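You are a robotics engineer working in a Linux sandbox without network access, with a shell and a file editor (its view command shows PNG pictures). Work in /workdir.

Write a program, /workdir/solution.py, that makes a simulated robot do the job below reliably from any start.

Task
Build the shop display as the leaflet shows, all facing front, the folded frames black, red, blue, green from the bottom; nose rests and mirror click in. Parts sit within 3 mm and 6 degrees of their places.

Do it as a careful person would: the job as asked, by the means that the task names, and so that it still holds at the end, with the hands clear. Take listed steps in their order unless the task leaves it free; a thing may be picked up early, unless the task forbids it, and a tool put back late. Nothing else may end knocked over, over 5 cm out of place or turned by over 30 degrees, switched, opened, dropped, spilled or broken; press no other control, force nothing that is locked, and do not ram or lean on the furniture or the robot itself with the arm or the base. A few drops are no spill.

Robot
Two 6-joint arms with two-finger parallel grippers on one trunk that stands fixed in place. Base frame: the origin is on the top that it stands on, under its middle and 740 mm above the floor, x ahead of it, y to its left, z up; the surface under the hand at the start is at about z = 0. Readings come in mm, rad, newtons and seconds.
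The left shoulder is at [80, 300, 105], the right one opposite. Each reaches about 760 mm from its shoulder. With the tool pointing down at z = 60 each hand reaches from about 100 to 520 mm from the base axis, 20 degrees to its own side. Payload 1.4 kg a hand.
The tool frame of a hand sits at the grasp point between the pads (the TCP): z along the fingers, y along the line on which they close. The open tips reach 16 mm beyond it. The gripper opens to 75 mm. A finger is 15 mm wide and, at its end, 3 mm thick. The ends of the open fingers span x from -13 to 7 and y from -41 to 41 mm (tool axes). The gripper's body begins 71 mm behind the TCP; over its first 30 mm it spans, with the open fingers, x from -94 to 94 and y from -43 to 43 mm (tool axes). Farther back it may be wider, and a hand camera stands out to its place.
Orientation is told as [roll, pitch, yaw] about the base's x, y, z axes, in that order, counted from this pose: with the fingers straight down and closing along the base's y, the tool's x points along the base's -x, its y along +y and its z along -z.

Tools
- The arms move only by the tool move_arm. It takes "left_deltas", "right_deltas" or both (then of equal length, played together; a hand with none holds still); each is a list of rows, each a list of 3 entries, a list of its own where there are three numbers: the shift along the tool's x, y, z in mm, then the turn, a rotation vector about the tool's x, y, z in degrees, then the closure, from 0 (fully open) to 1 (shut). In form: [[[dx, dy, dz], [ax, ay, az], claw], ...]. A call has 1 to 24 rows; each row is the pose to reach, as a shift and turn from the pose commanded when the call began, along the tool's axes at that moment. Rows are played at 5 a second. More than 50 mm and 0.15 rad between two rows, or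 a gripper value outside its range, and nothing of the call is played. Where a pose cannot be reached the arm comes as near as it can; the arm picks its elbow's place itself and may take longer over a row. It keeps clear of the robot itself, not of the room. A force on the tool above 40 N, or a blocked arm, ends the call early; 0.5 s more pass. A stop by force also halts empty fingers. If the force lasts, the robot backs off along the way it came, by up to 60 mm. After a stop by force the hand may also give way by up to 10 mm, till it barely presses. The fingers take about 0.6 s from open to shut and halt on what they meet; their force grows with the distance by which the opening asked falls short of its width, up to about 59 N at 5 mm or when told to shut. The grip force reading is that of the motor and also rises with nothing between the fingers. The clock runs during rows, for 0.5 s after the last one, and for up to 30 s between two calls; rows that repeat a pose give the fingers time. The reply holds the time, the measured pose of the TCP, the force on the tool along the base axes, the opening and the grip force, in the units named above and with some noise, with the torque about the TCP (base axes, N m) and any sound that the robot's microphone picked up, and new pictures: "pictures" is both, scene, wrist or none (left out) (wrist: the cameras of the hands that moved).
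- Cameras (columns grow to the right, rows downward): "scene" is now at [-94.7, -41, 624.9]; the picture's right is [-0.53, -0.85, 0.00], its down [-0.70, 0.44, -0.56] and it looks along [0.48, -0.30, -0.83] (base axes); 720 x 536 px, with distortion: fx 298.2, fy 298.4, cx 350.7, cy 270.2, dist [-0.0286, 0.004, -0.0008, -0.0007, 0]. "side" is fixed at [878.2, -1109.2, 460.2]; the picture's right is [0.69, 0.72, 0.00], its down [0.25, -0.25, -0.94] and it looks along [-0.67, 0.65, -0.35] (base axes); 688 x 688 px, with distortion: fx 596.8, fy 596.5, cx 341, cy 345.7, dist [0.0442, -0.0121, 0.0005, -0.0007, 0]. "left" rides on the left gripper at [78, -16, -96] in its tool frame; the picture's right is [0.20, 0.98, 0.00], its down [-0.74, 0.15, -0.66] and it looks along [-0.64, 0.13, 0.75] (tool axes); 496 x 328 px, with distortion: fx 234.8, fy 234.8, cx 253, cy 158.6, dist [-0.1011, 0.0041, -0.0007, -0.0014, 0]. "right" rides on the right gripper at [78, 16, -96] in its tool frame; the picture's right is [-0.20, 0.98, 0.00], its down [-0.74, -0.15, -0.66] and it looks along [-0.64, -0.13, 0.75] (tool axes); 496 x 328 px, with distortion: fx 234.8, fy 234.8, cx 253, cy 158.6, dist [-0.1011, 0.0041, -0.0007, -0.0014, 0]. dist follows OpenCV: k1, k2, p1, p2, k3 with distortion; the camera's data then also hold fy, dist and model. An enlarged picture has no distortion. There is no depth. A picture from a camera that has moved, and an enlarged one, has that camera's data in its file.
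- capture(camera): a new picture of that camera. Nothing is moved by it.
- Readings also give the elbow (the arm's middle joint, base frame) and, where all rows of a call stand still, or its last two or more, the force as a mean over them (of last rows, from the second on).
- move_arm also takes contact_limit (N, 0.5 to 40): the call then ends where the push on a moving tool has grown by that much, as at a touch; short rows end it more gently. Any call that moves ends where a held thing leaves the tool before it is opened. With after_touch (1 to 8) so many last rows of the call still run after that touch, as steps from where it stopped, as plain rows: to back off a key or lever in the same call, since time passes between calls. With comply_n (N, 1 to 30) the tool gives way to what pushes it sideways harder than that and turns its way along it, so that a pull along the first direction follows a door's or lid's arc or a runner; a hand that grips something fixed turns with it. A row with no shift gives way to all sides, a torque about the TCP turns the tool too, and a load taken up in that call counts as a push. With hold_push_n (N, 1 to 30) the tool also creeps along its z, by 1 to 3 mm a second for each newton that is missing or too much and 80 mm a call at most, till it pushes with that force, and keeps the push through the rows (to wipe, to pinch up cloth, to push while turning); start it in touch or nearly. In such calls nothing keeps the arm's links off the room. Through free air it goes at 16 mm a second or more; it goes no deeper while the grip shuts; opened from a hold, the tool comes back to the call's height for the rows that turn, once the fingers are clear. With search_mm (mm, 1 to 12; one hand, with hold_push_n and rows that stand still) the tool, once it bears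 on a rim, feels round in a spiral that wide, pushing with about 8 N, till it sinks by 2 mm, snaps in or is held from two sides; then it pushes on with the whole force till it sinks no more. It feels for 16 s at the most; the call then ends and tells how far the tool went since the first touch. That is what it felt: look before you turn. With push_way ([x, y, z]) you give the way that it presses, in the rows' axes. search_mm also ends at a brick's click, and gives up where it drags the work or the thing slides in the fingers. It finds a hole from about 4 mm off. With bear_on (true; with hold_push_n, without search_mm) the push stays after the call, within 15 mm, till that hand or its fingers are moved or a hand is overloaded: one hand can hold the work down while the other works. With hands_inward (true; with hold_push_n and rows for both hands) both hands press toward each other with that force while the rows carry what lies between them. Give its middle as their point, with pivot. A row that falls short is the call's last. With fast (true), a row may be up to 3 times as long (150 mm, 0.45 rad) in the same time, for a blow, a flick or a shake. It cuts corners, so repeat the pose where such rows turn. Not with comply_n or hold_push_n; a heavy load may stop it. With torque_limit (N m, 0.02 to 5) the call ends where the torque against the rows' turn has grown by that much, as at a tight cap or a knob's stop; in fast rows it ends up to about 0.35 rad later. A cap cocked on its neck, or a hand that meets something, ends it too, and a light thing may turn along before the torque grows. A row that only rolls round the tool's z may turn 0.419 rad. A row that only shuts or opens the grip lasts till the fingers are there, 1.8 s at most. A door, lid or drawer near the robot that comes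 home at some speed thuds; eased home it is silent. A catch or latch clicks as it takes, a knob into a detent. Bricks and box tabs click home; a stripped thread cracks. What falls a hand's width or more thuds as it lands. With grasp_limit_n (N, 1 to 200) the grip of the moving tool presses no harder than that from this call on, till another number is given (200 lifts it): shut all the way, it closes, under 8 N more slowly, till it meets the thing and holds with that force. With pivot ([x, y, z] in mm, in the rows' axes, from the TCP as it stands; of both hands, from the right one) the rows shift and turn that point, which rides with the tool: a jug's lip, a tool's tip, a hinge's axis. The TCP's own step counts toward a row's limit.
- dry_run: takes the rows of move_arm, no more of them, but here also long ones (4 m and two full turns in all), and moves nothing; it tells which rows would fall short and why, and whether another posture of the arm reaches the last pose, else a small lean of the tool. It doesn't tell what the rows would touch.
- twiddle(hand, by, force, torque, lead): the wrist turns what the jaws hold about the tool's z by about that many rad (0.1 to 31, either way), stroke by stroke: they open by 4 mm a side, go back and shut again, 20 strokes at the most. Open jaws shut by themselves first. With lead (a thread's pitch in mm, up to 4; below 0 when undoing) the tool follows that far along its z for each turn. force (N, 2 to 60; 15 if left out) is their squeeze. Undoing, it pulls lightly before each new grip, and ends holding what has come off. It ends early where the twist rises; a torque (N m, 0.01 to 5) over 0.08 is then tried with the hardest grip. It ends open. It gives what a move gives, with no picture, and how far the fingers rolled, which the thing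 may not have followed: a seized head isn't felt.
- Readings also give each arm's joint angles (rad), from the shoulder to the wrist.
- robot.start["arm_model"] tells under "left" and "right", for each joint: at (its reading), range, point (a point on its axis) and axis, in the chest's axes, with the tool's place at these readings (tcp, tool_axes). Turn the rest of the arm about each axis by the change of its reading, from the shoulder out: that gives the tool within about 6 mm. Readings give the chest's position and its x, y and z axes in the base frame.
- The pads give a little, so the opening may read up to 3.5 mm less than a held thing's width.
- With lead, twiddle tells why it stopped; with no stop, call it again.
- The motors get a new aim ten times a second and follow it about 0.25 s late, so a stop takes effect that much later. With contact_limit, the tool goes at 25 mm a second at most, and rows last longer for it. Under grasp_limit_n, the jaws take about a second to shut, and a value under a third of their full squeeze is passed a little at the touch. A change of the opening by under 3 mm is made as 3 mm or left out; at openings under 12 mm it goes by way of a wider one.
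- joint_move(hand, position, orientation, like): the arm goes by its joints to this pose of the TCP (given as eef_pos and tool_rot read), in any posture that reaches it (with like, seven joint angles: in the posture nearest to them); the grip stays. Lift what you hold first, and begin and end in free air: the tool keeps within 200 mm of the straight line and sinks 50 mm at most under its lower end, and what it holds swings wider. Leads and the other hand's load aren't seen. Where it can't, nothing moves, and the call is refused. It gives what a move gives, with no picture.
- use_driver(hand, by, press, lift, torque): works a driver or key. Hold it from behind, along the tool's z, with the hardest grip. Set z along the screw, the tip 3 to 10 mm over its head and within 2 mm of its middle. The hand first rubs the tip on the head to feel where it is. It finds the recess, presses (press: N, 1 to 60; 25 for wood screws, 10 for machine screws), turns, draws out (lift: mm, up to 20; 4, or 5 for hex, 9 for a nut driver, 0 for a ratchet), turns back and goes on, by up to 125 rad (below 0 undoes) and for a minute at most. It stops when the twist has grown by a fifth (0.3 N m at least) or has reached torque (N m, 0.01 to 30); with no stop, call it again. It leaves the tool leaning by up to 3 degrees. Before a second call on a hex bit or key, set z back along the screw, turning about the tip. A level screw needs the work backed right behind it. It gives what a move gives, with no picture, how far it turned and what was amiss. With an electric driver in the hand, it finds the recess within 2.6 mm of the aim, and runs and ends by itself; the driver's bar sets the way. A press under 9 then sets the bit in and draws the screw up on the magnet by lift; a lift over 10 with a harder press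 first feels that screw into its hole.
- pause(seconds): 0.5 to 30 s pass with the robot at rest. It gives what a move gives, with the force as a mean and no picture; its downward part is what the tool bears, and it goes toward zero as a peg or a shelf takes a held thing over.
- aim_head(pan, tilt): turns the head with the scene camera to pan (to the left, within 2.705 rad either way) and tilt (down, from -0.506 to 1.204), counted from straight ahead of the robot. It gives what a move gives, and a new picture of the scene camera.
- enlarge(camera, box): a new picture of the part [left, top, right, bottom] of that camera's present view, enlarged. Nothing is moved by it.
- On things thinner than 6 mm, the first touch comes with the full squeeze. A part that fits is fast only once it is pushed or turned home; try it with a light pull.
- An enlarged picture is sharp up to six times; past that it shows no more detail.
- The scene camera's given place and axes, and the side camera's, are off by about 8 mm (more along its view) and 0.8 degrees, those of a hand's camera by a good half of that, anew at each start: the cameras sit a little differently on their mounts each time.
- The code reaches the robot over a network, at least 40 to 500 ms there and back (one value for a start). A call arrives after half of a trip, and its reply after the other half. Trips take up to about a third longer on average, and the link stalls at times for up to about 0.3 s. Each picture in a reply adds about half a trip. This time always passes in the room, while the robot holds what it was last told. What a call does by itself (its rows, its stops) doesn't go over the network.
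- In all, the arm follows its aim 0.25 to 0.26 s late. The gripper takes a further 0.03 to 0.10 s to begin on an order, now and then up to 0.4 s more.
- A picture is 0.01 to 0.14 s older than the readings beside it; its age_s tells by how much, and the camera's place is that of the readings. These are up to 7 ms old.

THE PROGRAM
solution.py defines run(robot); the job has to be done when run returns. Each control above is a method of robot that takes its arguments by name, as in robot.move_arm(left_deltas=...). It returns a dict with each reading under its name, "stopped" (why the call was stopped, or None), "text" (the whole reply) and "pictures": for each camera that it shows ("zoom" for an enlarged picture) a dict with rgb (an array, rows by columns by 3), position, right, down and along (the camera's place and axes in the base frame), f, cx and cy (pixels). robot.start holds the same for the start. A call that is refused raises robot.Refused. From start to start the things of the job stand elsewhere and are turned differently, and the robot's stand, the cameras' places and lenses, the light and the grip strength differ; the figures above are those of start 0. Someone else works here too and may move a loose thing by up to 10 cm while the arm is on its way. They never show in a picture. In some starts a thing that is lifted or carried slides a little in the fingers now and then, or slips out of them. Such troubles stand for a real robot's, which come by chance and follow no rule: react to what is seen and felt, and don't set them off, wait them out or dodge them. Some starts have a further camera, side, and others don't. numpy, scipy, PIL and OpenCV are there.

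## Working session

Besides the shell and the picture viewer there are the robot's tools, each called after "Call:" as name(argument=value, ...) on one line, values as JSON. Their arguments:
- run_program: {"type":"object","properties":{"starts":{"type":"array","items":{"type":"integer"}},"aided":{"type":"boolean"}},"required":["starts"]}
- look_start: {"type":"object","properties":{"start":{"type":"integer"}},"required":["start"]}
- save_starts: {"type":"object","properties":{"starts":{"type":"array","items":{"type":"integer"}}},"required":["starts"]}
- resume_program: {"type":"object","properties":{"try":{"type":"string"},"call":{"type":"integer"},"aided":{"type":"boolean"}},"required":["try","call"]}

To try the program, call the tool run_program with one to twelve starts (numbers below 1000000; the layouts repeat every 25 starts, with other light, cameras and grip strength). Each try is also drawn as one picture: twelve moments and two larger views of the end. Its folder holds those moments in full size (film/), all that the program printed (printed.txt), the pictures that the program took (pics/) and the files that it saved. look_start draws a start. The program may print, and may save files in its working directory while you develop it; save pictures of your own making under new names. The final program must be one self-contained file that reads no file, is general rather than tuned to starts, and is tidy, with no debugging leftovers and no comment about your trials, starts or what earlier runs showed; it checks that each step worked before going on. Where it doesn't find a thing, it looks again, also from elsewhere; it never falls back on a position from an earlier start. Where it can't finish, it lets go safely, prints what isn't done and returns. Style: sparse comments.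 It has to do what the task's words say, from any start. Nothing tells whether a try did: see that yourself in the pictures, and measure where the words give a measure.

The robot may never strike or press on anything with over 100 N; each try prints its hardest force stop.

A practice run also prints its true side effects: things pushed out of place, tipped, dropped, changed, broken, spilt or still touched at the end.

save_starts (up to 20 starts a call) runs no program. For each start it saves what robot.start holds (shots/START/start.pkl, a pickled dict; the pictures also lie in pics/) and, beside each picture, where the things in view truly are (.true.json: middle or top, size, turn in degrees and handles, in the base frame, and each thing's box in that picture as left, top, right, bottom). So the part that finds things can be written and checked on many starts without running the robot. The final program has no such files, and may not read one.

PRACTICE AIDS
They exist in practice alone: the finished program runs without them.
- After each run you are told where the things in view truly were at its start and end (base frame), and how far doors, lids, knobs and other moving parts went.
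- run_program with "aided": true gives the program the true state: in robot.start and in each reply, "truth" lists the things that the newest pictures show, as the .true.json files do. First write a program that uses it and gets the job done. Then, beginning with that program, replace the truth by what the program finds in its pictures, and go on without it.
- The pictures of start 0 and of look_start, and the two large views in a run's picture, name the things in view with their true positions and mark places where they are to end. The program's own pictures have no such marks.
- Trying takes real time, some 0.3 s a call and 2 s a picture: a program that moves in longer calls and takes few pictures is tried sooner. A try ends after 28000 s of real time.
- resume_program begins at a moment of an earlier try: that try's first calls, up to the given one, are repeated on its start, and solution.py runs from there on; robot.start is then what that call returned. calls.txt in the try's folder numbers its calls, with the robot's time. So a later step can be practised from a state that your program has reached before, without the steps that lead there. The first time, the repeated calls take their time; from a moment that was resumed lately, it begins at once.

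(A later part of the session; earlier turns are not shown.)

```bash
cd /workdir && sed -n 1,420p src/f_job.py
```

```text
# ---------------------------------------------------------------- how each part is held and fitted

PADS = np.array([[0, 0, 8.0]])
Grip = namedtuple('Grip', 'T thick gape')


def leaned(part, T, degrees):
    """The part's pose with its front tipped up, and its lowest corner as high as before."""
    R = ry(-degrees)
    return T @ pose([-R[0, 2] * part.shape.middle[2], 0, part.shape.low[2] - (part.shape.hull.corners @ R[2]).min()], R)


def grips(pads, yaws, tilts, thick, gape, frame=np.eye(4)):
    """The plainest first: the tool's pose in the part's frame, the width between the pads, and the opening around it."""
    found = [(2 * k + 6 * i + abs(tilt - tilts[0]) / 3, pose(pad, rz(yaw) @ ry(tilt) @ DOWN) @ pose([0, 0, -8]))
             for k, pad in enumerate(pads) for i, yaw in enumerate(yaws) for tilt in tilts]
    return [Grip(frame @ T, thick, gape) for _, T in sorted(found, key=lambda grip: grip[0])]


class Way:
    """How a kind of part is handled.

    back: how far the fingers reach over it; pull: the lift that frees it from its holder;
    entry: how far above its seat it first can touch; leans: the angles at which it goes in;
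    play: how closely it is lined up; proud: how high it may stand once it is in;
    squeeze: the force of the grip; snaps: whether it is to click in.
    """

    def __init__(self, grips, back, pull, entry, leans=(0,), play=0.55, proud=2.8, squeeze=200, snaps=False):
        self.grips, self.back, self.pull, self.entry = grips, back, pull, entry
        self.leans, self.play, self.proud, self.squeeze, self.snaps = leans, play, proud, squeeze, snaps


WAYS = {
    'panel': Way(grips([(22, 0, 32), (-5, 0, 60)], [0], [0, 8, -8], 8, 26), 42, 26, 12),
    'shelf': Way(grips([(0, y, 10.5) for y in (0, -25, 25, -48, 48, -62)], [90, -90], [0, -10, 10, -20, 20, -28], 44, 55),
                 16, 16, 10.2, (0, 3, 6)),
    'rest': Way(grips([(0, 0, 16.5)], [90, -90], [0, -10, 10, -20], 11, 22) + grips([(-1, 0, 11)], [0], [-25, -35], 20, 31),
                18, 14, 5, play=0.35, snaps=True),
    'plate': Way(grips([(0, 0, 29), (0, 25, 29)], [-90, 90], [0, -10, 10, -20, -30], 4, 16), 22, 20, 12),
    'header': Way(grips([(0, 75, 55), (0, 86, 48)], [-90], [-65, -55, -75], 4, 20), 24, 26, 22),
    'mirror': Way(grips([(0, 8, 12), (0, 2, 22)], [-90], [-55, -50, -60], 7.4, 22, MIRROR_DISC), 25, 18, 12,
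                  play=0.7, proud=6, snaps=True),
    'frame': Way(grips([(-6, y, 35) for y in (-48, 48, -58, 58)], [-90], [-15, -25, -5, -35, -45], 12.5, 23),
                 18, 12, 7, (0, 3, 6), squeeze=10),
}
HEADER_FROM_ABOVE = grips([(0, y, 60) for y in (-60, -45, -30, -15)], [90], [0, -10, -20], 4, 20)
ASTRIDE = Grip(pose([1.1, 0, 18.6], ry(-12) @ DOWN) @ pose([-5, 0, -16]), 8, 22)
GLIDE = np.array([1, 1, 0, 0, 0, 170])
OFFSETS = pixel_grid((-3, -3), (3.1, 3.1), 0.25)
HANDOVER = pose([320, -55, 90], rz(15))
SEATS = {
    'panel': [pose([-11.5, MIDDLE + side * PANEL_Y, 0]) for side in (1, -1)],
    'shelf': [pose([93.6 - RUN * level, MIDDLE, 16 + RISE * level]) for level in range(4)],
    'rest': [pose([12, 0, SLAB])] * 4,
    'plate': [pose([132, MIDDLE, -12])],
    'header': [pose([-127.5, MIDDLE, 139])],
    'mirror': [pose([-90, 100, 0])],
    'frame': [pose()] * 4,
}
REGRIPPED = ('shelf', 'rest', 'frame')
CARRIERS = {'rest': 'shelf', 'frame': 'rest'}
SPOTS = {'shelf': [(x, -55, yaw) for yaw in (0, 40) for x in (235, 205, 265)],
         'frame': [(x, y, 90) for x in (215, 245) for y in range(-130, 41, 17)]}
LOOKOUTS = [(300, -680), (380, -20), (210, -690), (380, -660), (300, -320), (220, -60)]
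PARKED = {'right': np.array([-1.0, 0, 1.5, 1.4, 1.57, 0]), 'left': np.array([-0.4, 0, 1.5, 1.4, 1.57, 0])}


def kind_of(part):
    return 'frame' if part.name in FRAME_COLOURS else part.name


def way_of(part):
    return WAYS[kind_of(part)]


def kit(name):
    """New bodies for a thing, or for a holder with what it holds."""
    root = Node(name, None if name in KITS else SHAPES[name])
    return [Node(part, SHAPES[part], pose(place), root) for part, *place in KITS.get(name, [])] or [root]


def in_grip(part, shift, turn):
    """Covariance of a held part that may have shifted and turned, in the tool's axes, about the pads."""
    R, p = part.T[:3, :3], part.T[:3, 3] - [0, 0, 8]
    A = np.kron(np.eye(2), R.T)
    A[:3, 3:] = R.T @ np.cross(np.eye(3), p).T
    return A @ spread(shift, turn) @ A.T


def feet(part):
    corners = part.shape.hull.corners
    return corners[corners[:, 2] < part.shape.low[2] + 2.1]


def misfit(part, goal):
    """How far the part's feet lie from where they would be at the goal: the most sideways, and the mean height."""
    d = apply(part.world(), feet(part)) - apply(goal, feet(part))
    return np.linalg.norm(d[:, :2], axis=1).max(), d[:, 2].mean()


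def astray(part, goal):
    """How far the part's middle lies from where it would be at the goal, and by how many degrees it is turned."""
    d = step_of(goal @ pose(part.shape.middle), part.world() @ pose(part.shape.middle))
    return np.linalg.norm(d[:3]), math.degrees(np.linalg.norm(d[3:]))


# ---------------------------------------------------------------- the job

class Job:
    def __init__(self, robot):
        self.rig = Rig(robot)
        self.belief, self.things = self.rig.belief, self.rig.things
        self.right, self.left = self.rig.arms
        self.fitted, self.clicked, self.tries = {}, set(), Counter()
        self.unseen, self.missing = [], []
        self.origins, self.targets, self.spare, self.rated = {}, {}, {}, {}
        self.tried, self.failed = None, Counter()

    @property
    def mishaps(self):
        return Trouble, self.rig.robot.Refused, ValueError, LookupError, cv2.error

    @property
    def plinth(self):
        return self.loose('plinth')[0]

    def loose(self, name):
        return [thing for thing in self.things if thing.name == name and thing not in self.fitted.values()]

    def seat(self, kind, level):
        return Node('seat', None, SEATS[kind][level], self.fitted[CARRIERS[kind], level] if kind in CARRIERS else self.plinth)

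    def other(self, arm):
        return self.left if arm is self.right else self.right

    def park(self, arm):
        if np.abs(arm.q - PARKED[arm.side]).max() > 0.1:
            arm.travel(PARKED[arm.side])

    # ------------------------------------------------------------ finding things

    def hover(self, place):
        """Brings the right hand's camera over a place; tells whether there was room for that."""
        arm = self.right
        away = unit((place - arm.chain.point[0]) * [1, 1, 0])
        R = rz(math.degrees(math.atan2(away[1], away[0]))) @ ry(-10) @ DOWN
        tall_things_known = all(len(bodies) < 3 for bodies, _ in self.missing)
        self.park(self.left)
        for height in (150, 200, 250) if tall_things_known else (250,):
            q = arm.hand.joints(pose(place - 0.36 * height * away + UP * height, R))[0]
            with contextlib.suppress(Trouble):
                if arm.room(q, self.rig.obstacles(arm)) > 15:
                    arm.travel(q)
                    return True
        return False

    def vantages(self, first):
        """Views of the bench: as the arms stand, then with the right arm here and there."""
        yield self.rig.survey()
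        for place in np.array([*first, *LOOKOUTS]) @ np.eye(2, 3):
            if self.hover(place):
                self.rig.call('pause', seconds=0.5)
                yield [self.rig.picture(self.right.camera, place + 130 * np.vstack([np.eye(2, 3), -np.eye(2, 3)]))] + self.rig.survey()

    def explore(self):
        """Finds what is missing, anywhere on the bench."""
        upset = []
        for k, views in enumerate(self.vantages([place for _, place in self.missing if place])):
            for bodies, place in list(self.missing):
                stray = place and not bodies[0].parent
                as_laid_out = not stray and self.rig.find(bodies, views, False)
                if as_laid_out or (stray or k > 2) and self.rig.find(bodies, views, True):
                    self.say('note', 'found', k, bodies[0].name, bodies[0].world()[:3, 3], heading(bodies[0].world())) if k or place else 0
                    self.missing.remove((bodies, place))
                    self.things += bodies
                    upset += [] if as_laid_out else bodies[:1]
                    for body in bodies[1:]:
                        self.belief.reset(body, spread([0.4, 0.4, 0.3], 0.4))
            if not self.missing:
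                break
        if self.missing:
            raise Trouble('could not find: ' + ', '.join(bodies[0].name for bodies, _ in self.missing))
        for body in upset:
            self.hover(body.world()[:3, 3])
            self.verify(self.right, body)

    def seek(self, part):
        """Looks from elsewhere at a part that was not seen in its place; if it is not there, it or its holder counts as missing."""
        group = [thing for thing in self.things if thing.line()[-1] is part.line()[-1]]
        if part.parent:
            self.hover(part.world()[:3, 3])
            if self.confirm(self.right, part):
                return
            if self.rig.look(self.right, group[0]).share(*group) > 0.4:
                group = [part]
                part.attach(None)
        self.things[:] = [thing for thing in self.things if thing not in group]
        self.missing.append((group, tuple(part.world()[:2, 3])))

    def glance(self, arm, target, yaw=0, tilt=0):
        """Looks down on things well known, which tells the arm's errors."""
        q = arm.hand.joints(pose(np.r_[target[:2], 150], rz(yaw) @ ry(tilt) @ DOWN))[0]
        if arm.room(q, self.rig.obstacles(arm)) < ROOM:
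            self.park(self.other(arm))
        arm.travel(q)
        arm.settle(arm.q)
        self.rig.learn([self.rig.picture(arm.camera)], self.things)

    def confirm(self, arm, part):
        """Checks that the part is where it is thought to be, or near there."""
        held, node = isinstance(part.parent, Hand), part if part in self.belief.spans else part.parent
        for wide in (False, True):
            if held:
                shift, turn = ([6, 0.5, 6], [1.5, 8, 1.5]) if wide else ([0.4, 0.1, 0.4], [0.2, 0.5, 0.2])
                self.belief.loosen(part, in_grip(part, shift, turn))
            elif wide:
                self.belief.loosen(node, spread([8, 8, 5], [4, 4, 6]) if node.parent else spread([8, 8, 0.5], [1, 1, 6]))
            if self.rig.look(arm, part).firmness(part) > 0.45:
                return True
        self.belief.reset(node, in_grip(part, [1.5, 0.3, 1.5], [0.5, 2, 0.5]) if held else spread(1, 1))
        return False

    def doubt(self, part, trouble):
        """Breaks off the step; the part will be sought anew, unless a hand holds it."""
        self.unseen += [] if isinstance(part.parent, Hand) else [part]
        raise Trouble(trouble)

    def verify(self, arm, part):
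        if not self.confirm(arm, part):
            self.doubt(part, f'the {part.name} is not where it should be')

    # ------------------------------------------------------------ choosing grips

    def rate(self, arm, part, grip, T, lift, floor=0):
        """Room, up to 7, that a grip leaves with the part at T: lifted, set down, and let go. It stops at the floor."""
        obstacles = self.rig.obstacles(arm, [part] + self.right.bodies() + self.left.bodies())
        merit, q = 7, None
        for at, back, width in ((raised(T, lift), 0, grip.thick), (T, 0, grip.gape), (T, way_of(part).back, grip.gape)):
            q, miss = arm.hand.joints(backed(at @ grip.T, back), q)
            merit = min(merit, 0.5 * arm.slack(q), 20 * (q[2] - 0.5), 7.5 - miss if back else 120 * arm.chain.margin(q) + 0.5 - 10 * miss)
            if merit > floor:
                outline = arm.outline(q, width)
                merit = min(merit, distance(outline[:4], obstacles + [(part.shape, at)], 8), 4 * distance(outline[4:], obstacles, 8) + 2)
            if merit <= floor:
                break
        return merit

    def rate_seat(self, arm, part, grip, T):
        """The like room at a seat, and the lean of the part that gives it."""
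        way, key = way_of(part), (arm, len(self.things), grip.T.tobytes(), T.tobytes())
        if key not in self.rated:
            best = 0, 0
            for lean in way.leans:
                if best[0] < 7 - lean / 3:
                    best = max(best, (self.rate(arm, part, grip, leaned(part, T, lean), way.entry + 2.5, best[0]) - lean / 3, lean))
            if way.snaps and best[0]:
                best = min(best[0], 2 + arm.strength(arm.hand.joints(T @ grip.T)[0], T[:3, 3]) / 8), 0
            self.rated[key] = best
        return self.rated[key]

    def choose(self, arm, part, start, end, options=None):
        """The room and the grip with which the part is best taken at one pose and set at another; failed grips count less."""
        way, best = way_of(part), (0.5, None)
        for grip in options or way.grips:
            trust = 0.7 ** self.failed[part, grip.T.tobytes()]
            floor = (best[0] + 0.3) / trust
            merit = self.rate_seat(arm, part, grip, end)[0] if floor < 7 else 0
            if merit > floor:
                merit = min(merit, self.rate(arm, part, grip, start, way.pull, floor))
            if merit > floor:
                best = merit * trust, grip
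        return best

    def spots(self, part):
        """Free places where the part may be set down for a while."""
        def free(spot):
            holder = next((thing for thing in self.things if spot.parent and thing.parent is spot.parent), None)
            others = [(thing.shape, raised(thing.world(), 20)) for thing in self.things if thing not in (part, holder)]
            return distance([(part.shape, raised(spot.world(), 20))], others, 14) > 13

        spots = [Node('spot', None, pose([x, y, 0], rz(yaw))) for x, y, yaw in SPOTS.get(kind_of(part), [])]
        return list(filter(free, spots + [spot for taken, spot in self.origins.items() if taken.name == part.name]))

    def detour(self, part, rating, floor):
        """The room, hand, grip and spot for moving the part to where the rating is better than the floor."""
        best = floor, None, None, None
        for spot in self.spots(part):
            there = rating(spot.world()) if best[0] < 5 else 0
            for arm in self.rig.arms:
                if there > best[0] + 0.3:
                    merit, grip = self.choose(arm, part, part.world(), spot.world())
                    best = max(best, (min(merit, there), arm, grip, spot), key=lambda plan: plan[0])
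        return best

    # ------------------------------------------------------------ handling

    def approach(self, arm, part, grip, distance):
        """Lines the hand up at a distance from the part, and slides it on."""
        arm.travel(arm.reached([backed(part.world() @ grip.T, distance + more) for more in (22, 12, 5)]))
        arm.settle(arm.q)
        for back, tolerance in ((distance, 2), (0, 1)):
            self.verify(arm, part)
            goal = backed(part.world() @ grip.T, back)
            arm.slide(backed(goal, 1.5))
            arm.trim(goal, goal[:3, 2], PADS, tolerance)

    def grasp(self, arm, part, grip):
        """Closes the hand on the part."""
        if not grip:
            self.doubt(part, f'no grip reaches the {part.name}')
        way, self.tried = way_of(part), (part, grip.T.tobytes())
        if arm.opening > grip.gape + 4:
            arm.grip(grip.gape)
        arm.width = grip.gape
        self.approach(arm, part, grip, way.back)
        self.say('grasp', part.name, step_of(part.world() @ grip.T, arm.hand.T))
        arm.grip(0, way.squeeze)
        self.say('closed', arm.opening)
        if not max(grip.thick - 4.5, 0.4 * grip.thick) < arm.opening < grip.thick + 4:
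            arm.grip(grip.gape)
            arm.slide(backed(arm.hand.T, way.back))
            raise Trouble(f'the fingers missed the {part.name}')
        off = step_of(part.world() @ grip.T, arm.hand.T) * [1, 0, 1, 0, 1, 0]
        if not isinstance(part.parent, Hand):
            self.origins[part] = Node('spot', None, part.T, part.parent)
        part.parent, part.T, arm.load, arm.hold = arm.hand, inv(moved(grip.T, off)), part, grip
        self.belief.reset(part, in_grip(part, [0.8, 0.4, 0.8], [1, 1.2, 1]))

    def pick(self, arm, part, grip):
        self.park(self.other(arm))
        self.grasp(arm, part, grip)
        arm.slide(raised(arm.hand.T, way_of(part).pull), 2.5)
        if not self.confirm(arm, part) and not arm.holds():
            raise Trouble(f'the {part.name} did not come along')
        self.say('held', step_of(inv(grip.T), part.T))

    def release(self, arm):
        """Lets go of the load and draws the fingers back."""
        back, arm.load = way_of(arm.load).back, None
        arm.grip(arm.hold.thick)
        arm.grip(arm.hold.gape)
        arm.slide(backed(arm.hand.T, back))

    def leave(self, arm, seat):
        """Leaves the load in its seat and sees where it has come to rest."""
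        part = arm.load
        part.parent, part.T = seat.parent, seat.T.copy()
        self.belief.reset(part, spread(1.5, 1.5))
        self.release(arm)
        if part not in self.clicked:
            self.verify(arm, part)
        self.say('seated', part.name, step_of(seat.T, part.T), 1.0, self.rig.heard)

    def insert(self, arm, seat):
        """Lines the load up over its seat and lowers it in; where it lands on the rim, the next try goes beside that."""
        part, way = arm.load, way_of(arm.load)
        self.targets[part] = seat
        lean = self.rate_seat(arm, part, arm.hold._replace(T=inv(part.T)), seat.world())[1]
        rim, lowest = (0, -1.5) if not seat.parent else (0, 0.5) if kind_of(part) == 'frame' else (way.entry, -1.5)
        odds = np.exp(-(OFFSETS ** 2).sum(-1) / 2)

        def goal(height):
            return raised(leaned(part, seat.world(), lean), height)

        def look():
            before = inv(seat.world()) @ part.world()
            if seat.parent:
                self.belief.loosen(seat.line()[-1], spread([0.2, 0.2, 0], [0, 0, 0.08]))
            self.confirm(arm, part)
            if not arm.holds():
                raise Trouble(f'the {part.name} has slipped out of the fingers')
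            group = [thing for thing in self.things if thing.line()[-1] is seat.line()[-1]]
            if group and self.rig.latest.share(*group) < 0.4:
                self.doubt(group[0], f'the {group[0].name} is not where it should be')
            return misfit(part, seat.world() @ before)[0]

        def poised(offset):
            """The tool's pose from which a dip brings the part to its seat, and the angle of a dip by one millimetre."""
            q = arm.hand.joints(pose(np.r_[offset, 0]) @ goal(max(rim - 1, 0)) @ inv(part.T), arm.q)[0]
            heights = [apply(arm.hand.links(q - np.eye(6)[1] * angle)[1] @ part.T, feet(part))[:, 2] for angle in (0, 0.01)]
            angle = 0.01 / (heights[1] - heights[0]).mean()
            return arm.hand.links(q - np.eye(6)[1] * angle * 4.5)[1], angle

        if seat.parent and kind_of(part) in REGRIPPED and arm.hand.joints(goal(0) @ inv(part.T))[1] > 2:
            raise Trouble(f'the {part.name} is held so that its seat is out of reach')
        arm.travel(arm.reached([goal(way.entry + more) @ inv(part.T) for more in (12, 8, 5)]))
        arm.settle(arm.q, 1.7)
        look()
        arm.slide(raised(poised(np.zeros(2))[0], 1))
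        for attempt in range(9):
            offset = OFFSETS[np.unravel_index(cv2.blur(odds, (5, 5)).argmax(), odds.shape)] * (rim > 0)
            for tolerance in (1, 0.7, 0.7) if seat.parent else ():
                arm.trim(poised(offset)[0], -UP, apply(part.T, feet(part)), tolerance, dipping=True)
                if look() < 0.7:
                    break
            T, angle = poised(offset)
            arm.trim(T, -UP, apply(part.T, feet(part)), way.play if seat.parent else 1.5, dipping=True)
            self.say('hover', lean, offset, step_of(T, arm.hand.T), self.belief.doubt(part, seat))
            arm.dip(angle * misfit(part, goal(max(rim - 3, lowest)))[1])
            landed = (apply(part.world(), feet(part)) - apply(goal(0), feet(part))).mean(0)
            self.say('dipped', landed - UP * rim, arm.force)
            if not rim and landed[2] < way.proud and (not seat.parent or misfit(part, goal(0))[0] < 1 + 0.25 * attempt):
                return
            if rim and landed[2] < rim - 1.2:
                if part.name == 'header':
                    rim = 0  # it can slide along its slots, so it is lined up anew just above their floor
                    arm.slide(raised(poised(np.zeros(2))[0], 1), 1.5)
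                    continue
                arm.slide(goal(-1) @ inv(part.T), 1.5)
                self.say('lowered', step_of(goal(0), part.world()), arm.force)
                if misfit(part, goal(0))[1] < way.proud:
                    return
            odds[np.abs(OFFSETS - landed[:2]).max(-1) < 0.65] *= 0.3
            if misfit(part, goal(rim))[1] < -3:
                arm.slide(raised(arm.hand.T, -misfit(part, goal(rim))[1]))
            arm.dip(-angle * 4)
        raise Trouble(f'the {part.name} does not go in')
```

```bash
cd /workdir && sed -n 420,700p src/f_job.py; cat src/run.txt; cat exp/wind.py; cat exp/ed.py; cat final.sh build.sh
```

```text
        raise Trouble(f'the {part.name} does not go in')

    def press(self, arm, part):
        """Pushes the part down, each time harder, till it is heard to snap in."""
        point = part.world()[:3, 3]
        most = arm.strength(arm.q, point)
        for force in *range(14, most, 6), most, most:
            if 'snap' not in self.rig.heard:
                arm.push(force, point)
                self.say('press', force, arm.hand.T[:3, 3], arm.force, self.rig.heard)
        if 'snap' in self.rig.heard:
            self.clicked.add(part)

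    def tamp(self, arm, part):
        """Presses a rest home with the fingertips astride its top, in a posture that can push harder than a grip."""
        self.say('note', 'tamp')
        arm.grip(ASTRIDE.thick)
        self.approach(arm, part, ASTRIDE, 8)
        self.press(arm, part)
        arm.grip(ASTRIDE.gape)
        arm.slide(backed(arm.hand.T, 18))

    def make_room(self, arm, seat):
        """Tugs the plinth along, by the panel just set into it, if the top shelf would come too near the shoulder."""
        base, force = self.plinth.parent, 15
        home, yaw = base.T[:3, 3].copy(), heading(base.T)
        if home[0] - home[1] + 4 * yaw > 630 and home[1] - 4 * yaw < -320:
            return
        shift = np.array([max(302 - home[0], 0), min(-343 - home[1], 0), 0])
        goal, hold = pose(home + shift * min(1, 37 / max(np.linalg.norm(shift), 1)), rz(2)), inv(base.T) @ arm.hand.T
        arm.load.parent, arm.load.T = seat.parent, seat.T.copy()
        self.belief.reset(arm.load, spread(0.5, 0.5))
        for _ in range(30):
            rest, before = gap(base.T, goal) * GLIDE, arm.hand.T
            if np.linalg.norm(rest) < 9 or force > 40:
                break
            pull = force * unit(rest) * GLIDE
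            arm.tug(base.T @ hold, pull[:3], pull[5] + np.cross(base.T[:3, 3] - before[:3, 3], pull[:3])[2])
            base.T = nudge(base.T, gap(before, arm.hand.T) * [1, 1, 0, 0, 0, 0])
            self.belief.loosen(base, spread([3, 3, 0], [0, 0, 1.5]))
            self.rig.look(arm, self.plinth)
            gone = np.linalg.norm(rest - gap(base.T, goal) * GLIDE)
            self.say('haul', force, 'gone', gone, base.T[:3, 3], heading(base.T), step_of(arm.load.world() @ arm.hold.T, arm.hand.T), self.rig.heard)
            force += np.clip(0.35 * (7 - gone), -5, 2.5)

    def set_down(self, arm, spot=None):
        """Puts the load on a spot; without one, on the free spot that is reached best."""
        part, grip = arm.load, arm.hold._replace(T=inv(arm.load.T))
        spot = spot or max(self.spots(part), key=lambda spot: self.rate_seat(arm, part, grip, spot.world())[0], default=None)
        if not spot:
            raise Trouble(f'there is no place to put the {part.name}')
        self.insert(arm, spot)
        self.leave(arm, spot)

    def shift(self, part, rating, floor):
        """Moves the part to a spot with a better rating, if there is one."""
        merit, arm, grip, spot = self.detour(part, rating, floor)
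        if arm:
            self.say('relay', merit, spot.world()[:3, 3], heading(spot.world()))
            self.pick(arm, part, grip)
            self.set_down(arm, spot)

    def fetch(self, arm, parts, seat):
        """Picks the first of the parts for which there is room; if need be, one is moved to a better place first."""
        def rating(part, T):
            return self.choose(arm, part, T, seat.world())[0]

        merits = []
        while len(merits) < len(parts) and max(merits, default=0) < 5:
            merits.append(rating(parts[len(merits)], parts[len(merits)].world()))
        part = parts[int(np.argmax(merits))]
        self.say('plan', part.name, max(merits), part.world()[:3, 3])
        if max(merits) < 4 and part.name in ('shelf', 'rest'):
            self.shift(part, lambda T: rating(part, T), max(merits) + 1)
        self.pick(arm, part, self.choose(arm, part, part.world(), seat.world())[1])

    def hand_over(self, part, seat):
        """The right hand takes the header from its holder and gives it to the left one, which alone reaches its seat."""
        if not self.right.load:
            self.pick(self.right, part, self.choose(self.right, part, part.world(), HANDOVER, HEADER_FROM_ABOVE)[1])
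        self.park(self.left)
        self.right.travel(self.right.hand.joints(HANDOVER @ inv(part.T))[0])
        self.right.settle(self.right.q)
        self.grasp(self.left, part, self.choose(self.left, part, part.world(), seat.world())[1])
        self.release(self.right)

    def queue(self, kind, level):
        """The loose parts for a seat, the farthest first, but for the one that is best kept for the top seat."""
        parts = sorted(self.loose(FRAME_COLOURS[level] if kind == 'frame' else kind), key=lambda part: -part.world()[0, 3])
        if kind not in ('shelf', 'rest'):
            return parts
        if kind not in self.spare:
            top = self.seat(kind, 3).world()
            self.spare[kind] = max(parts[::-1], key=lambda part: self.choose(self.right, part, part.world(), top)[0])
        others = [part for part in parts if part is not self.spare[kind]]
        return others if others and (kind == 'shelf' or level) else sorted(parts, key=lambda part: part not in others)

    def sits(self, part, seat):
        """Whether the part is home; after every placing that was not, a little more is let pass."""
        shift, turn = astray(part, seat.world())
        if way_of(part).snaps:
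            return part in self.clicked
        return shift < 1.5 + 0.4 * self.tries[part] and turn < 3 + self.tries[part]

    # ------------------------------------------------------------ the leaflet's steps

    def expect(self, *names):
        self.missing += [(kit(name), None) for name in names]

    def calibrate(self):
        shelves = np.mean([shelf.world()[:3, 3] for shelf in self.loose('shelf')], 0)
        self.glance(self.left, self.loose('strip')[0].world()[:3, 3] + [30, 40, 0], -40)
        self.glance(self.left, shelves + [0, 60, 0], -95, -25)
        self.park(self.left)
        self.glance(self.right, shelves)
        self.glance(self.right, apply(self.plinth.world(), [-20, 0, 0]), 40)

    def install(self, kind, level):
        """Fits a part to a seat. One that is there already but does not sit well is taken out and fitted anew."""
        arm, seat = self.left if kind in ('header', 'mirror') else self.right, self.seat(kind, level)
        there = [part for part in self.things
                 if kind_of(part) == kind and part.parent is seat.parent and astray(part, seat.world())[0] < 25]
        if not (there and self.sits(there[0], seat)):
            if kind == 'header' and not there and not arm.load:
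                self.hand_over(self.loose(kind)[0], seat)
            if not arm.load:
                self.fetch(arm, there or self.queue(kind, level), seat)
            self.park(self.other(arm))
            there, self.rig.heard = [arm.load], ''
            self.insert(arm, seat)
            if WAYS[kind].snaps:
                self.press(arm, arm.load)
            if (kind, level) == ('panel', 1):
                with contextlib.suppress(Trouble):
                    self.make_room(arm, seat)
            self.tries[arm.load] += 1
            self.leave(arm, seat)
            for _ in range(3):
                if kind == 'rest' and there[0] not in self.clicked:
                    self.tamp(arm, there[0])
        if not self.sits(there[0], seat):
            raise Trouble(f'the {there[0].name} does not sit well')
        self.fitted[kind, level] = there[0]
        self.belief.reset(there[0], spread(0.3, 0.3))

    def stage(self, level):
        """Brings a frame that the header would put out of reach to the free bench on the other side."""
        part, seat = self.loose(FRAME_COLOURS[level])[0], self.seat('frame', level).world()

        def rating(T):
            self.things += [Node(name, SHAPES[name], SEATS[name][0], self.plinth) for name in ('header', 'mirror')]
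            merit = self.choose(self.right, part, T, seat)[0]
            del self.things[-2:]
            return merit

        merit = rating(part.world())
        self.say('later', part.name, merit)
        if merit < 6:
            self.shift(part, rating, merit + 0.7)

    def inspect(self, kind, level):
        part, seat = self.fitted[kind, level], self.seat(kind, level)
        self.belief.loosen(part, spread([0.7, 2.5, 0.7], 0.7))
        seen = self.confirm(self.right, part)
        shift, turn = astray(part, seat.world())
        self.say('inspected', part.name, seen, shift, turn)
        if not (seen and (shift < 2.1 and turn < 5 or self.sits(part, seat))):
            del self.fitted[kind, level]
            self.unseen += [] if seen else [part]
            raise Trouble(f'the {part.name} has shifted')

    def review(self):
        """Looks again at the parts that later work can shift, after fitting anew those that it has shifted."""
        places = [('header', 0)] + [('frame', level) for level in range(4)]
        for place in places:
            if place not in self.fitted:
                self.install(*place)
        self.hover(apply(self.plinth.world(), [20, MIDDLE, 110]))
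        for place in places:
            self.inspect(*place)

    def steps(self):
        def all_of(kind):
            return [('install', kind, level) for level in range(len(SEATS[kind]))]

        return [('expect', 'strip', 'plinth', 'rack', 'header', 'plate', *['shelf'] * 4), ('calibrate',),
                *all_of('panel'), *all_of('shelf'), *all_of('rest'), ('expect', *FRAME_COLOURS),
                *all_of('plate'), *[('stage', level) for level in range(4)],
                *all_of('header'), *all_of('mirror'), *all_of('frame'), ('review',)]

    # ------------------------------------------------------------ when things go wrong

    def withdraw(self, arm):
        """Gets the hand clear of what it was at. A load that is gone is first sought in the seat or holder under the hand."""
        part = arm.load
        if part and (part.parent is not arm.hand or not arm.holds()):
            if part.parent is arm.hand:
                places = [self.origins[part], self.targets.get(part, self.origins[part])]
                under = min(places, key=lambda place: astray(part, place.world())[0])
                if astray(part, under.world())[0] < 90:
                    part.parent, part.T = under.parent, under.T.copy()
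                else:
                    part.parent, part.T = None, pose(part.world()[:3, 3] * [1, 1, 0])
                self.belief.reset(part, spread(1.5, 1.5))
                self.unseen.append(part)
            self.release(arm)
        if arm.room(arm.q, self.rig.obstacles(arm)) < 8:
            with contextlib.suppress(Trouble):
                arm.slide(raised(arm.hand.T, 20) if arm.load else backed(arm.hand.T, 20))

    def recover(self):
        self.rated.clear()
        self.failed[self.tried] += 1
        self.tried = None
        self.rig.call('pause', seconds=1)
        for arm in self.right, self.left:
            self.withdraw(arm)
        for arm in self.rig.arms:
            if arm.load and kind_of(arm.load) in REGRIPPED:
                self.set_down(arm)
        while self.unseen:
            self.seek(self.unseen[0])
            del self.unseen[0]

    def attempt(self, name, *arguments):
        """Does a step, anew after every trouble; tells whether it came off."""
        failures = 0
        while failures < 7:
            try:
                if failures:
                    self.recover()
                if self.missing:
                    self.explore()
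                getattr(self, name)(*arguments)
                return True
            except self.mishaps as trouble:
                self.say('trouble', trouble)
                print(f'trouble: {trouble}')
                failures += 4 if self.missing else 1
        return False

    def lay_down(self, arm):
        """Lowers the load onto whatever is under it, and lets go."""
        for _ in range(10):
            room = distance([arm.load.placed()], self.rig.obstacles(arm), 40)
            if room > 1:
                with contextlib.suppress(Trouble):
                    arm.slide(raised(arm.hand.T, -room))
        arm.load.attach(None)
        self.release(arm)

    def finish(self):
        """Puts down what is still held, takes the hands away and tells what is not done."""
        for arm in self.left, self.right:
            for action in self.withdraw, self.set_down, self.lay_down, self.park:
                with contextlib.suppress(*self.mishaps):
                    if arm.load or action in (self.withdraw, self.park):
                        action(arm)
        undone = [f'{kind} {level + 1}' for kind in SEATS for level in range(len(SEATS[kind])) if (kind, level) not in self.fitted]
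        print('not done: ' + ', '.join(undone) if undone else 'the display is built')


def run(robot):
    job = Job(robot)
    all(job.attempt(*step) for step in job.steps())
    job.finish()
from util import *
import sys,re
FR=np.array([8,20,17,14,11,11])*1e-3
out=[]
for d in sorted(sum((glob.glob(f'/workdir/runs/{r}*') for r in sys.argv[1:]),[])):
    cache=d+'/aims.pkl'
    try: A=pickle.load(open(cache,'rb'))
    except Exception:
        L=load(d+'/log.pkl'); A=[dict(e['kw'],n=e['n']) for e in L if e['name']=='aims']; pickle.dump(A,open(cache,'wb'))
    marks=[]
    for l in open(d+'/say.txt'):
        w=l.split()
        if len(w)>2 and w[1] in('hover','grasp'): marks.append((int(w[0]),w[1],cur))
        if len(w)>2 and w[1]=='==': cur=''.join(w[4:6]) if w[3]=='install' else w[3]
    last=0
    for n,what,cur in marks:
        T=[a for a in A if last<a['n']<=n and a['by']=='trim']; last=n
        if T:
            ex=np.max([(a['drag']-FR).max(0) for a in T],0)*1000
            out.append((d[-12:],n,what,cur,len(T),ex))
pickle.dump(out,open('/workdir/tmp/wind.pkl','wb'))
import collections
G=collections.defaultdict(list)
for o in out: G[o[2],re.sub(r'\d','',o[3])].append(o)
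for k,v in sorted(G.items()):
    e=np.array([o[5].max() for o in v]); print(k,len(v),'trims mean %.1f'%np.mean([o[4] for o in v]),'excess pct50/90/97/max',np.percentile(e,[50,90,97,100]).round(0),'>20:',(e>20).sum())
for o in out:
    if o[5].max()>20: print(*o[:5],o[5].round(0))
def sub(f,a,b):
    f={'A':'src/d_arm.py','J':'src/f_job.py','R':'src/e_rig.py','V':'src/b_vision.py','P':'src/c_parts.py','K':'src/a_kin.py'}.get(f,f)
    s=open('/workdir/'+f).read(); assert s.count(a)==1,(f,a,s.count(a)); open('/workdir/'+f,'w').write(s.replace(a,b))
#!/bin/bash
cd /workdir
cat src/[a-z]_*.py src/run.txt | grep -v '^ *self\.say(' | grep -v '# dev$' > ${1:-solution.py}
python -c "import ast;ast.parse(open('${1:-solution.py}').read())"
#!/bin/bash
cd /workdir
cat src/[a-z]_*.py "$@" > solution.py
python -c "import ast;ast.parse(open('/workdir/solution.py').read())"
```

```bash
cd /workdir && cat src/e_rig.py; cat exp/dev.py; ls; ls runs 2>/dev/null | tail -30
```

```text
# ---------------------------------------------------------------- seeing the bench

BENCH_AREA = np.array([[70, -830], [490, 230]])
POLE = Shape([rod([0, 0, 0], [0, 0, 60], 48, UNKNOWN, 8), rod([0, 0, 60], [-130, 0, 520], 25, UNKNOWN, 8)])
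BEHIND = Shape([prism([(90, 0), (-70, 270), (-250, 0)], 1, -1000, -430, UNKNOWN)])


def pixel_grid(low, high, step):
    return np.stack(np.meshgrid(np.arange(low[0], high[0], step), np.arange(low[1], high[1], step)), -1)


def balanced(view):
    """The picture, scaled so that the bench has its usual colour."""
    rgb = view.smooth[::3, ::3].reshape(-1, 3)
    green = rgb[(rgb[:, 1] > 1.3 * rgb[:, 0]) & (rgb[:, 1] > rgb[:, 2])]
    return view.smooth * (BENCH.top / np.median(green, axis=0) if len(green) else 1)


def frame_colour(view, frame, bodies):
    """Name of the colour that the view shows on the frame."""
    uv = view.project(apply(frame.world(), frame.shape.corners))[0]
    low, high = np.clip([uv.min(0), uv.max(0) + 1], 0, view.size).astype(int)
    grid = pixel_grid(low, high, max(int((high - low).max()) // 160, 1))
    own = trace(bodies, view.camera.world()[:3, 3], view.rays(grid.reshape(-1, 2)))[1] == bodies.index(frame)
    core = cv2.erode(own.reshape(grid.shape[:2]).astype(np.uint8), np.ones((3, 3))) > 0
    if core.sum() < 20:
        return None
    r, g, b = np.log(balanced(view)[grid[core][:, 1], grid[core][:, 0]] + 4).T
    red, blue = np.median(r - g), np.median(b - g)
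    return 'red' if red > 0.25 else 'blue' if blue > 0.15 else 'black' if red + blue > -1.05 else 'green'


class Finder:
    """Proposes places on the bench for groups of bodies, by how their colours match some views."""

    CELL = 90
    SHIFTS = pixel_grid((-45, -45), (45, 45), 4.5).reshape(-1, 2)

    def __init__(self, views, known):
        self.views, self.maps, self.tones, self.bare = views, {}, {}, {}
        known = [Node(body.name, body.shape.hull, body.world()) for body in known]
        for view in views:
            self.tones[view] = tone(balanced(view)).astype(np.float32)
            grid = pixel_grid((0, 0), view.size, 4)
            bare = trace(known, view.camera.world()[:3, 3], view.rays(grid.reshape(-1, 2)))[1].reshape(grid.shape[:2]) < 0
            bare = cv2.erode(cv2.resize(bare.astype(np.float32), tuple((view.size - 2).tolist())), np.ones((3, 3)))
            self.bare[view] = np.pad(bare, 1)

    def likeness(self, view, colour):
        key = view, *np.round(tone(colour) * 5)
        if key not in self.maps:
            d = self.tones[view] - tone(colour).astype(np.float32)
            level = d.mean(-1)
            self.maps[key] = np.exp(-((d - level[..., None]) ** 2).sum(-1) / 0.04 - level ** 2 / 0.3) * self.bare[view]
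        return self.maps[key]

    def strokes(self, view):
        """Where the view shows thin dark things."""
        if view not in self.maps:
            green = self.tones[view][..., 1]
            size = int(8 * view.f[0] / view.camera.world()[2, 3]) | 1
            depth = cv2.morphologyEx(green, cv2.MORPH_BLACKHAT, cv2.getStructuringElement(cv2.MORPH_ELLIPSE, (size, size)))
            self.maps[view] = cv2.GaussianBlur(np.clip(depth / 0.2 - 0.3, 0, 1.6), (0, 0), size / 10) * self.bare[view]
        return self.maps[view]

    def scores(self, view, points, colours, thin):
        """For every shift of the points, how much more they fall on their colours than on the bench."""
        uv = view.project(points + np.eye(3, k=-1)[:, None])[0].astype(np.float32)
        uv = uv[0] + np.tensordot(self.SHIFTS.astype(np.float32), uv[1:] - uv[0], 1)
        if thin:
            return view.read(uv, self.strokes(view)).mean(1)
        total, keys = -view.read(uv, self.likeness(view, BENCH.top)).sum(1), np.round(tone(colours) * 5) @ [1, 100, 10000]
        for key, i in zip(*np.unique(keys, return_index=True)):
            total += view.read(uv[:, keys == key], self.likeness(view, colours[i])).sum(1)
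        return total / len(points)

    def exposure(self, view, points):
        """How well the view shows these points."""
        clear = view.read(view.project(points[None])[0], self.bare[view])[0] * view.inside(points)
        return clear.mean() + 0.2 * view.inside(points, 25).mean()

    def best(self, bodies, centre, yaw):
        """Best score and pose of the bodies' common root within one cell, at one turn."""
        root = bodies[0].line()[-1]
        root.T = pose(centre, rz(yaw))
        corners = np.vstack([apply(body.world(), body.shape.corners) for body in bodies])
        view = max(self.views, key=lambda view: self.exposure(view, corners))
        uv, z = view.project(corners)
        if z.min() < 30 or not view.inside(corners).any():
            return 0, root.T, view
        pitch, eye = np.ptp(uv, axis=0).prod() ** 0.5 / 36, view.camera.world()[:3, 3]
        grid = pixel_grid(uv.min(0) - 3 * pitch, uv.max(0) + 3 * pitch, pitch)
        rays = view.rays(grid.reshape(-1, 2))
        depth, which, colour = trace(bodies, eye, rays)[:3]
        own = (which >= 0).reshape(grid.shape[:2]).astype(np.uint8)
        halo = cv2.dilate(own, np.ones((5, 5))) > own
        on, off = (k[np.linspace(0, len(k) - 1, 80).astype(int)] for k in map(np.flatnonzero, (own, halo)))
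        points, thin = eye + rays * depth[:, None], bodies[0].name in FRAME_COLOURS
        scores = self.scores(view, points[on], colour[on], thin)
        scores -= self.scores(view, points[off], np.tile(np.median(colour[on], 0), (80, 1)), thin)
        return scores.max(), pose(centre + np.r_[self.SHIFTS[scores.argmax()], 0], rz(yaw)), view

    def guesses(self, bodies, turn):
        """Distinct (score, pose, view), best first, with the root turned by up to so many degrees either way."""
        size = max(body.shape.radius for body in bodies)
        cells = pixel_grid(*(BENCH_AREA + self.CELL / 2), self.CELL).reshape(-1, 2) @ np.eye(2, 3)
        rough, fine = (np.outer(np.arange(0, turn, step), [1, -1]).ravel()[1:] for step in (22, min(400 / size, 6)))
        cells = sorted(cells, key=lambda c: -max(self.best(bodies, c, yaw)[0] for yaw in rough))[:8]
        guesses = []
        for guess in sorted((self.best(bodies, c, yaw) for c in cells for yaw in fine), key=lambda g: -g[0]):
            if all(np.linalg.norm(gap(guess[1], g[1]) * [1, 1, 1, 0, 0, 40]) > 22 for g in guesses):
                guesses.append(guess)
        return guesses


class Rig:
    """The robot, and what it believes about the things on the bench."""

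    def __init__(self, robot):
        self.robot, self.belief, self.things, self.heard, self.synced = robot, Belief(), [], '', None
        self.right, self.left = self.arms = Arm(self, 'right'), Arm(self, 'left')
        pictures = robot.start['pictures']
        self.head = Node('scene', T=camera_pose(pictures['scene']))
        self.belief.reset(self.head, spread([8, 8, 14], 0.9))
        self.wide = {camera: View(pictures[camera.name], camera) for camera in (self.head, self.right.camera, self.left.camera)}
        for arm in self.arms:
            self.learn([self.wide[arm.camera]], arm.fingers)

    def call(self, name, **arguments):
        reply = getattr(self.robot, name)(**arguments)
        self.heard += str(reply.get('heard', ''))
        if 'right_eef_pos' in reply:
            for arm in self.arms:
                arm.read(reply)
        return reply

    def bodies(self):
        return self.things + self.right.bodies() + self.left.bodies()

    def obstacles(self, arm, but=()):
        bodies = [b for b in self.bodies() if b not in but and b not in arm.links and arm.hand not in b.line()]
        return [body.placed() for body in bodies] + [(POLE, np.eye(4)), (BEHIND, np.eye(4))]

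    def picture(self, camera, points=None, most=6.0):
        """A view from the camera, enlarged as far as the points allow."""
        wide = self.wide[camera]
        if points is not None:
            uv, z = wide.project(np.array(points))
            uv = np.clip(uv[z > 15], 0, wide.size)
            if len(uv):
                half = wide.size / 2 * np.clip((np.ptp(uv, axis=0) / wide.size).max() + 0.04, 1 / most, 1)
                centre = np.clip((uv.min(0) + uv.max(0)) / 2, half, wide.size - half)
                box = np.r_[centre - half, centre + half].astype(int).tolist()
                return View(self.call('enlarge', camera=camera.name, box=box)['pictures']['zoom'], camera)
        return View(self.call('capture', camera=camera.name)['pictures'][camera.name], camera)

    def survey(self):
        """Overlapping views of the whole bench from the head."""
        (x0, y0), (x1, y1) = BENCH_AREA
        bands = np.linspace(y0, y1 - 520, 3)
        return [self.picture(self.head, [(x, y + dy, 0) for x in (x0, x1) for dy in (0, 520)]) for y in bands]

    def match(self, views, shown, focus=None):
        """Fit of the shown bodies to the views; it moves them till it is accepted or undone."""
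        bodies = self.bodies()
        fit = self.belief.fit(views, bodies + [body for body in shown if body not in bodies], shown)
        fit.search(shown)
        if focus in shown and fit.refine([body for body in shown if body is not focus], 8):
            fit.search([focus])
        fit.refine(shown, 8)
        fit.refine(shown, 4)
        return fit

    def look(self, arm, focus):
        """Learns from the hand's and the head's view of a thing and its surroundings; returns the fit."""
        points = apply(focus.world(), focus.shape.hull.corners)
        middle, size = points.mean(0), np.ptp(points, axis=0).max()
        self.call('pause', seconds=0.5)
        views = [self.picture(self.head, np.vstack([points, middle + 55 * np.vstack([np.eye(3), -np.eye(3)])]))]
        if arm:
            views.append(self.picture(arm.camera))
            if size < 150:
                views.append(self.picture(arm.camera, points, 2.5))
        return self.learn(views, [thing for thing in self.things if np.linalg.norm(thing.world()[:3, 3] - middle) < 330], focus)

    def learn(self, views, shown, focus=None):
        """Accepts the fit of those bodies that the views bear out."""
        fit = first = self.match(views, shown, focus)
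        doubtful = [body for body in shown if fit.laid(body) > 10 and fit.firmness(body) < 0.35]
        if doubtful:
            fit.undo()
            fit = self.match(views, [body for body in shown if body not in doubtful], focus)
            fit.support.update({body: first.support[body] for body in doubtful})
        if fit.share() > 0.5:
            self.belief.accept(fit)
        else:
            fit.undo()
            fit.support = {}
        self.latest = fit
        return fit

    def plausible(self, fit, upset):
        """Whether the bodies of a trial fit are borne out, are mostly in sight, and have room where they stand."""
        bodies, view = fit.shown, fit.views[0]
        thin = bodies[0].name in FRAME_COLOURS
        in_sight = sum(len(marks.edge) for marks in fit.marks) / max(sum(len(Marks(view, body, bodies, 7).edge) for body in bodies), 40)
        lifted = [(body.shape, raised(body.world(), 15 if upset else 3)) for body in bodies]
        clear = all(distance(lifted, [thing.placed()], 1) > (-6 if thing.name in FRAME_COLOURS else 0) for thing in self.things)
        twins = [thing for thing in self.things if thing.name == bodies[0].name]
        clear &= all(np.linalg.norm(gap(twin.world(), bodies[0].world())[:2]) > 25 for twin in twins)
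        borne_out = fit.share() > (0.52 if thin else 0.6 if upset else 0.7) and in_sight > (0.6 if thin or upset else 0.3)
        borne_out &= not thin or fit.share() * fit.laid(bodies[0]) > 40
        return borne_out and clear and (not thin or frame_colour(view, bodies[0], fit.bodies) == bodies[0].name)

    def find(self, bodies, views, upset):
        """Searches the views for bodies that ride on one root; tells whether it has put them where they are.

        Things that may be upset are sought at any turn, and also propped up on others.
        """
        root, trials, thin = bodies[0].line()[-1], [], bodies[0].name in FRAME_COLOURS
        stance = spread([8, 8, 9], [5, 5, 4]) if upset else spread([5, 5, 0.2], [0.15, 0.15, 4])
        for score, T, view in Finder(views, self.bodies()).guesses(bodies, 180 if upset else 35)[:6 if thin or upset else 3]:
            if score < (0.06 if thin else 0.15) or any(trial[0] > 1.1 for trial in trials):
                break
            root.T = T
            if thin or upset:
                view = self.picture(view.camera, np.vstack([apply(body.world(), body.shape.hull.corners * 1.2) for body in bodies]), 4)
            self.belief.reset(root, stance)
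            fit = self.match([view], bodies)
            if self.plausible(fit, upset):
                trials.append((min(fit.share(), fit.firmness(bodies[0])) + score / 2 + 0.3 * thin, T, view))
            fit.undo()
        if trials:
            _, root.T, view = max(trials, key=lambda trial: trial[0])
            rough = self.match([view], bodies)
            found = [node.T for node in rough.free]
            rough.undo()
            self.belief.loosen(root, spread([60, 60, 0], [0, 0, 20]))
            fit = self.belief.fit([view], rough.bodies, bodies)
            for node, T in zip(fit.free, found):
                node.T = T
            fit.refine(bodies, 4)
            self.belief.accept(fit)
        return bool(trials)


import pickle, time, os, sys
np.set_printoptions(precision=2, suppress=True, linewidth=200)

class Logged:
    """Development wrapper: records calls, readings and pictures."""
    def __init__(self, robot):
        self._r = robot
        self.start = robot.start
        self.Refused = robot.Refused
        self.f = open('log.pkl', 'wb')
        self.tag = ''
        self.n = 0
        self._save('start', {}, robot.start)
    def _save(self, name, kw, r):
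        d = {k: v for k, v in r.items() if k != 'pictures'}
        d['pictures'] = {c: dict(p, rgb=cv2.imencode('.png', p['rgb'])[1]) for c, p in (r.get('pictures') or {}).items()}
        if self.f.tell() > 30e6: self.f = open('log.pkl.%04d' % self.n, 'wb')
        pickle.dump(dict(n=self.n, name=name, kw=kw, r=d, tag=self.tag, t=time.time()), self.f)
        self.f.flush()
    def note(self, name, **kw):
        pickle.dump(dict(n=self.n, name=name, kw=kw, r={'pictures': {}}, tag=self.tag, t=time.time()), self.f)
        self.f.flush()
    def __getattr__(self, name):
        fn = getattr(self._r, name)
        def call(**kw):
            r = fn(**kw)
            self.n += 1
            self._save(name, kw, r)
            return r
        return call


import json
def fmt(w):
    if isinstance(w, np.ndarray) and w.shape == (6,): return '[%.1f %.1f %.1f | %.1f %.1f %.1f]' % (*w[:3], *np.degrees(w[3:]))
    if isinstance(w, (float, np.floating)): return '%.2f' % w
    return str(w)
LOG = {}
def say(*words):
    r = LOG['robot']
    with open('say.txt', 'a') as f: f.write('%d %s\n' % (r.n, ' '.join(map(fmt, words))))
def _say(self, *w):
    if w[0] == 'trouble' and not isinstance(w[1], Trouble):
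        import traceback
        say(traceback.format_exc())
    say(*w)
Job.say = _say

def doubt(self, body, other, point=(0, 0, 0)):
    """Standard deviations, along the base axes, of a point of the body relative to the other body."""
    p = apply(body.world(), point)
    nodes = [n for n in self.spans if (n in body.line()) != (n in other.line())]
    blocks = []
    for node in nodes:
        W = node.world()
        blocks.append(np.c_[W[:3, :3], np.cross(W[:3, :3].T, p - W[:3, 3]).T] * (1 if node in body.line() else -1))
    J = np.hstack(blocks) @ self.link(nodes)
    return np.sqrt(np.diag(J @ self.cov @ J.T))

Belief.doubt = doubt
_confirm = Job.confirm
def confirm(self, arm, part):
    ok = _confirm(self, arm, part)
    if not ok and 'robot' in LOG: say('lost sight', part.name)
    return ok
Job.confirm = confirm
_learn = Rig.learn
_picture = Rig.picture
def picture(self, *a, **k):
    v = _picture(self, *a, **k)
    v.n = LOG['robot'].n if 'robot' in LOG else 0
    return v
Rig.picture = picture
_play = Arm.play
def play(self, aims, **o):
    try: _play(self, aims, **o)
    finally:
        if 'robot' in LOG: LOG['robot'].note('aims', side=self.side, aims=np.array(aims), q=self.q, sag=self.sag, drag=self.drag.copy(), by=sys._getframe(1).f_code.co_name, goal=sys._getframe(1).f_locals.get('q'))
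Arm.play = play
def learn(self, views, shown, focus=None):
    if 'robot' in LOG:
        with open('state_%04d.pkl' % LOG['robot'].n, 'wb') as f: self.focus = focus; Saver(f).dump((self, views, shown))
    t = time.process_time()
    fit = _learn(self, views, shown, focus)
    if 'robot' in LOG:
        say('  look %.1fs' % (time.process_time() - t), ' '.join('%s:%d/%d' % (b.name[:6], 100 * fit.firmness(b), fit.laid(b)) for b in fit.support if fit.laid(b) > 10))
        ims = []
        for v in views:
            im = v.rgb.copy()
            for m in fit.marks:
                if m.view is v:
                    for p, g in zip(v.project(apply(m.body.world(), m.local()))[0], getattr(m, 'good', [1] * len(m.edge))):
                        cv2.circle(im, tuple(np.round(p * 16).astype(int).tolist()), 12, (0, 255, 255) if g else (255, 0, 255), -1, cv2.LINE_AA, 4)
            ims.append(cv2.resize(im, (int(im.shape[1] * 480 / im.shape[0]), 480), interpolation=cv2.INTER_CUBIC))
        cv2.imwrite('look_%04d.jpg' % LOG['robot'].n, np.hstack(ims)[:, :, ::-1])
    return fit
Rig.learn = learn

class Saver(pickle.Pickler):
    def persistent_id(self, o):
        if isinstance(o, type) and globals().get(o.__name__) is o: return 'class', o.__name__
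        if isinstance(o, Logged): return 'robot', ''
        if isinstance(o, Fit): return 'big', ''
        if isinstance(o, np.ndarray) and o.ndim == 3 and o.shape[0] > 200 and o.shape[1] > 200 and o.shape[2] == 3: return 'big', ''
        if isinstance(o, Shape):
            for k, s in SHAPES.items():
                if s is o: return 'shape', k
class Loader(pickle.Unpickler):
    def persistent_load(self, p):
        return {'class': lambda: globals()[p[1]], 'robot': lambda: LOG.get('robot'), 'shape': lambda: SHAPES[p[1]], 'big': lambda: None}[p[0]]()

def run(robot):
    import traceback
    cfg = json.load(open('/workdir/dev.json'))
    robot = LOG['robot'] = Logged(robot)
    if cfg.get('from') and robot.start.get('clock', 1) > 0:
        job, first, robot.n = Loader(open(cfg['from'], 'rb')).load()
        if cfg.get('patch'): exec(cfg['patch'])
    else:
        job, first = Job(robot), 0
    try:
        for k, step in list(enumerate(job.steps()))[first:cfg.get('stop', 99)] + [(None, None)]:
            k = cfg.get('stop', 99) if k is None else k
            with open('ckpt_%02d_call%d.pkl' % (k, robot.n), 'wb') as f: Saver(f).dump((job, k, robot.n))
            if step is None: break
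            say('==', k, *step)
            exec(cfg.get('hooks', {}).get(str(k), ''))
            if not job.attempt(*step):
                say('note', 'GAVE UP'); print('gave up'); break
        if cfg.get('stop', 99) == 99: job.finish()
    except Exception:
        say(traceback.format_exc())
        print('failed')
    with open('end.pkl', 'wb') as f: Saver(f).dump((job, None, robot.n))
build.sh
dev.json
exp
final.sh
old
pics
runs
shots
solution.py
src
start0
tmp
039_start156
039_start157
039_start158
039_start159
039_start160
039_start161
040_start162
040_start163
040_start164
040_start165
040_start166
040_start167
040_start168
040_start169
040_start170
040_start171
040_start172
040_start173
041_start175
041_start176
041_start177
041_start178
041_start179
041_start180
041_start181
041_start182
041_start183
041_start184
041_start185
041_start186
```

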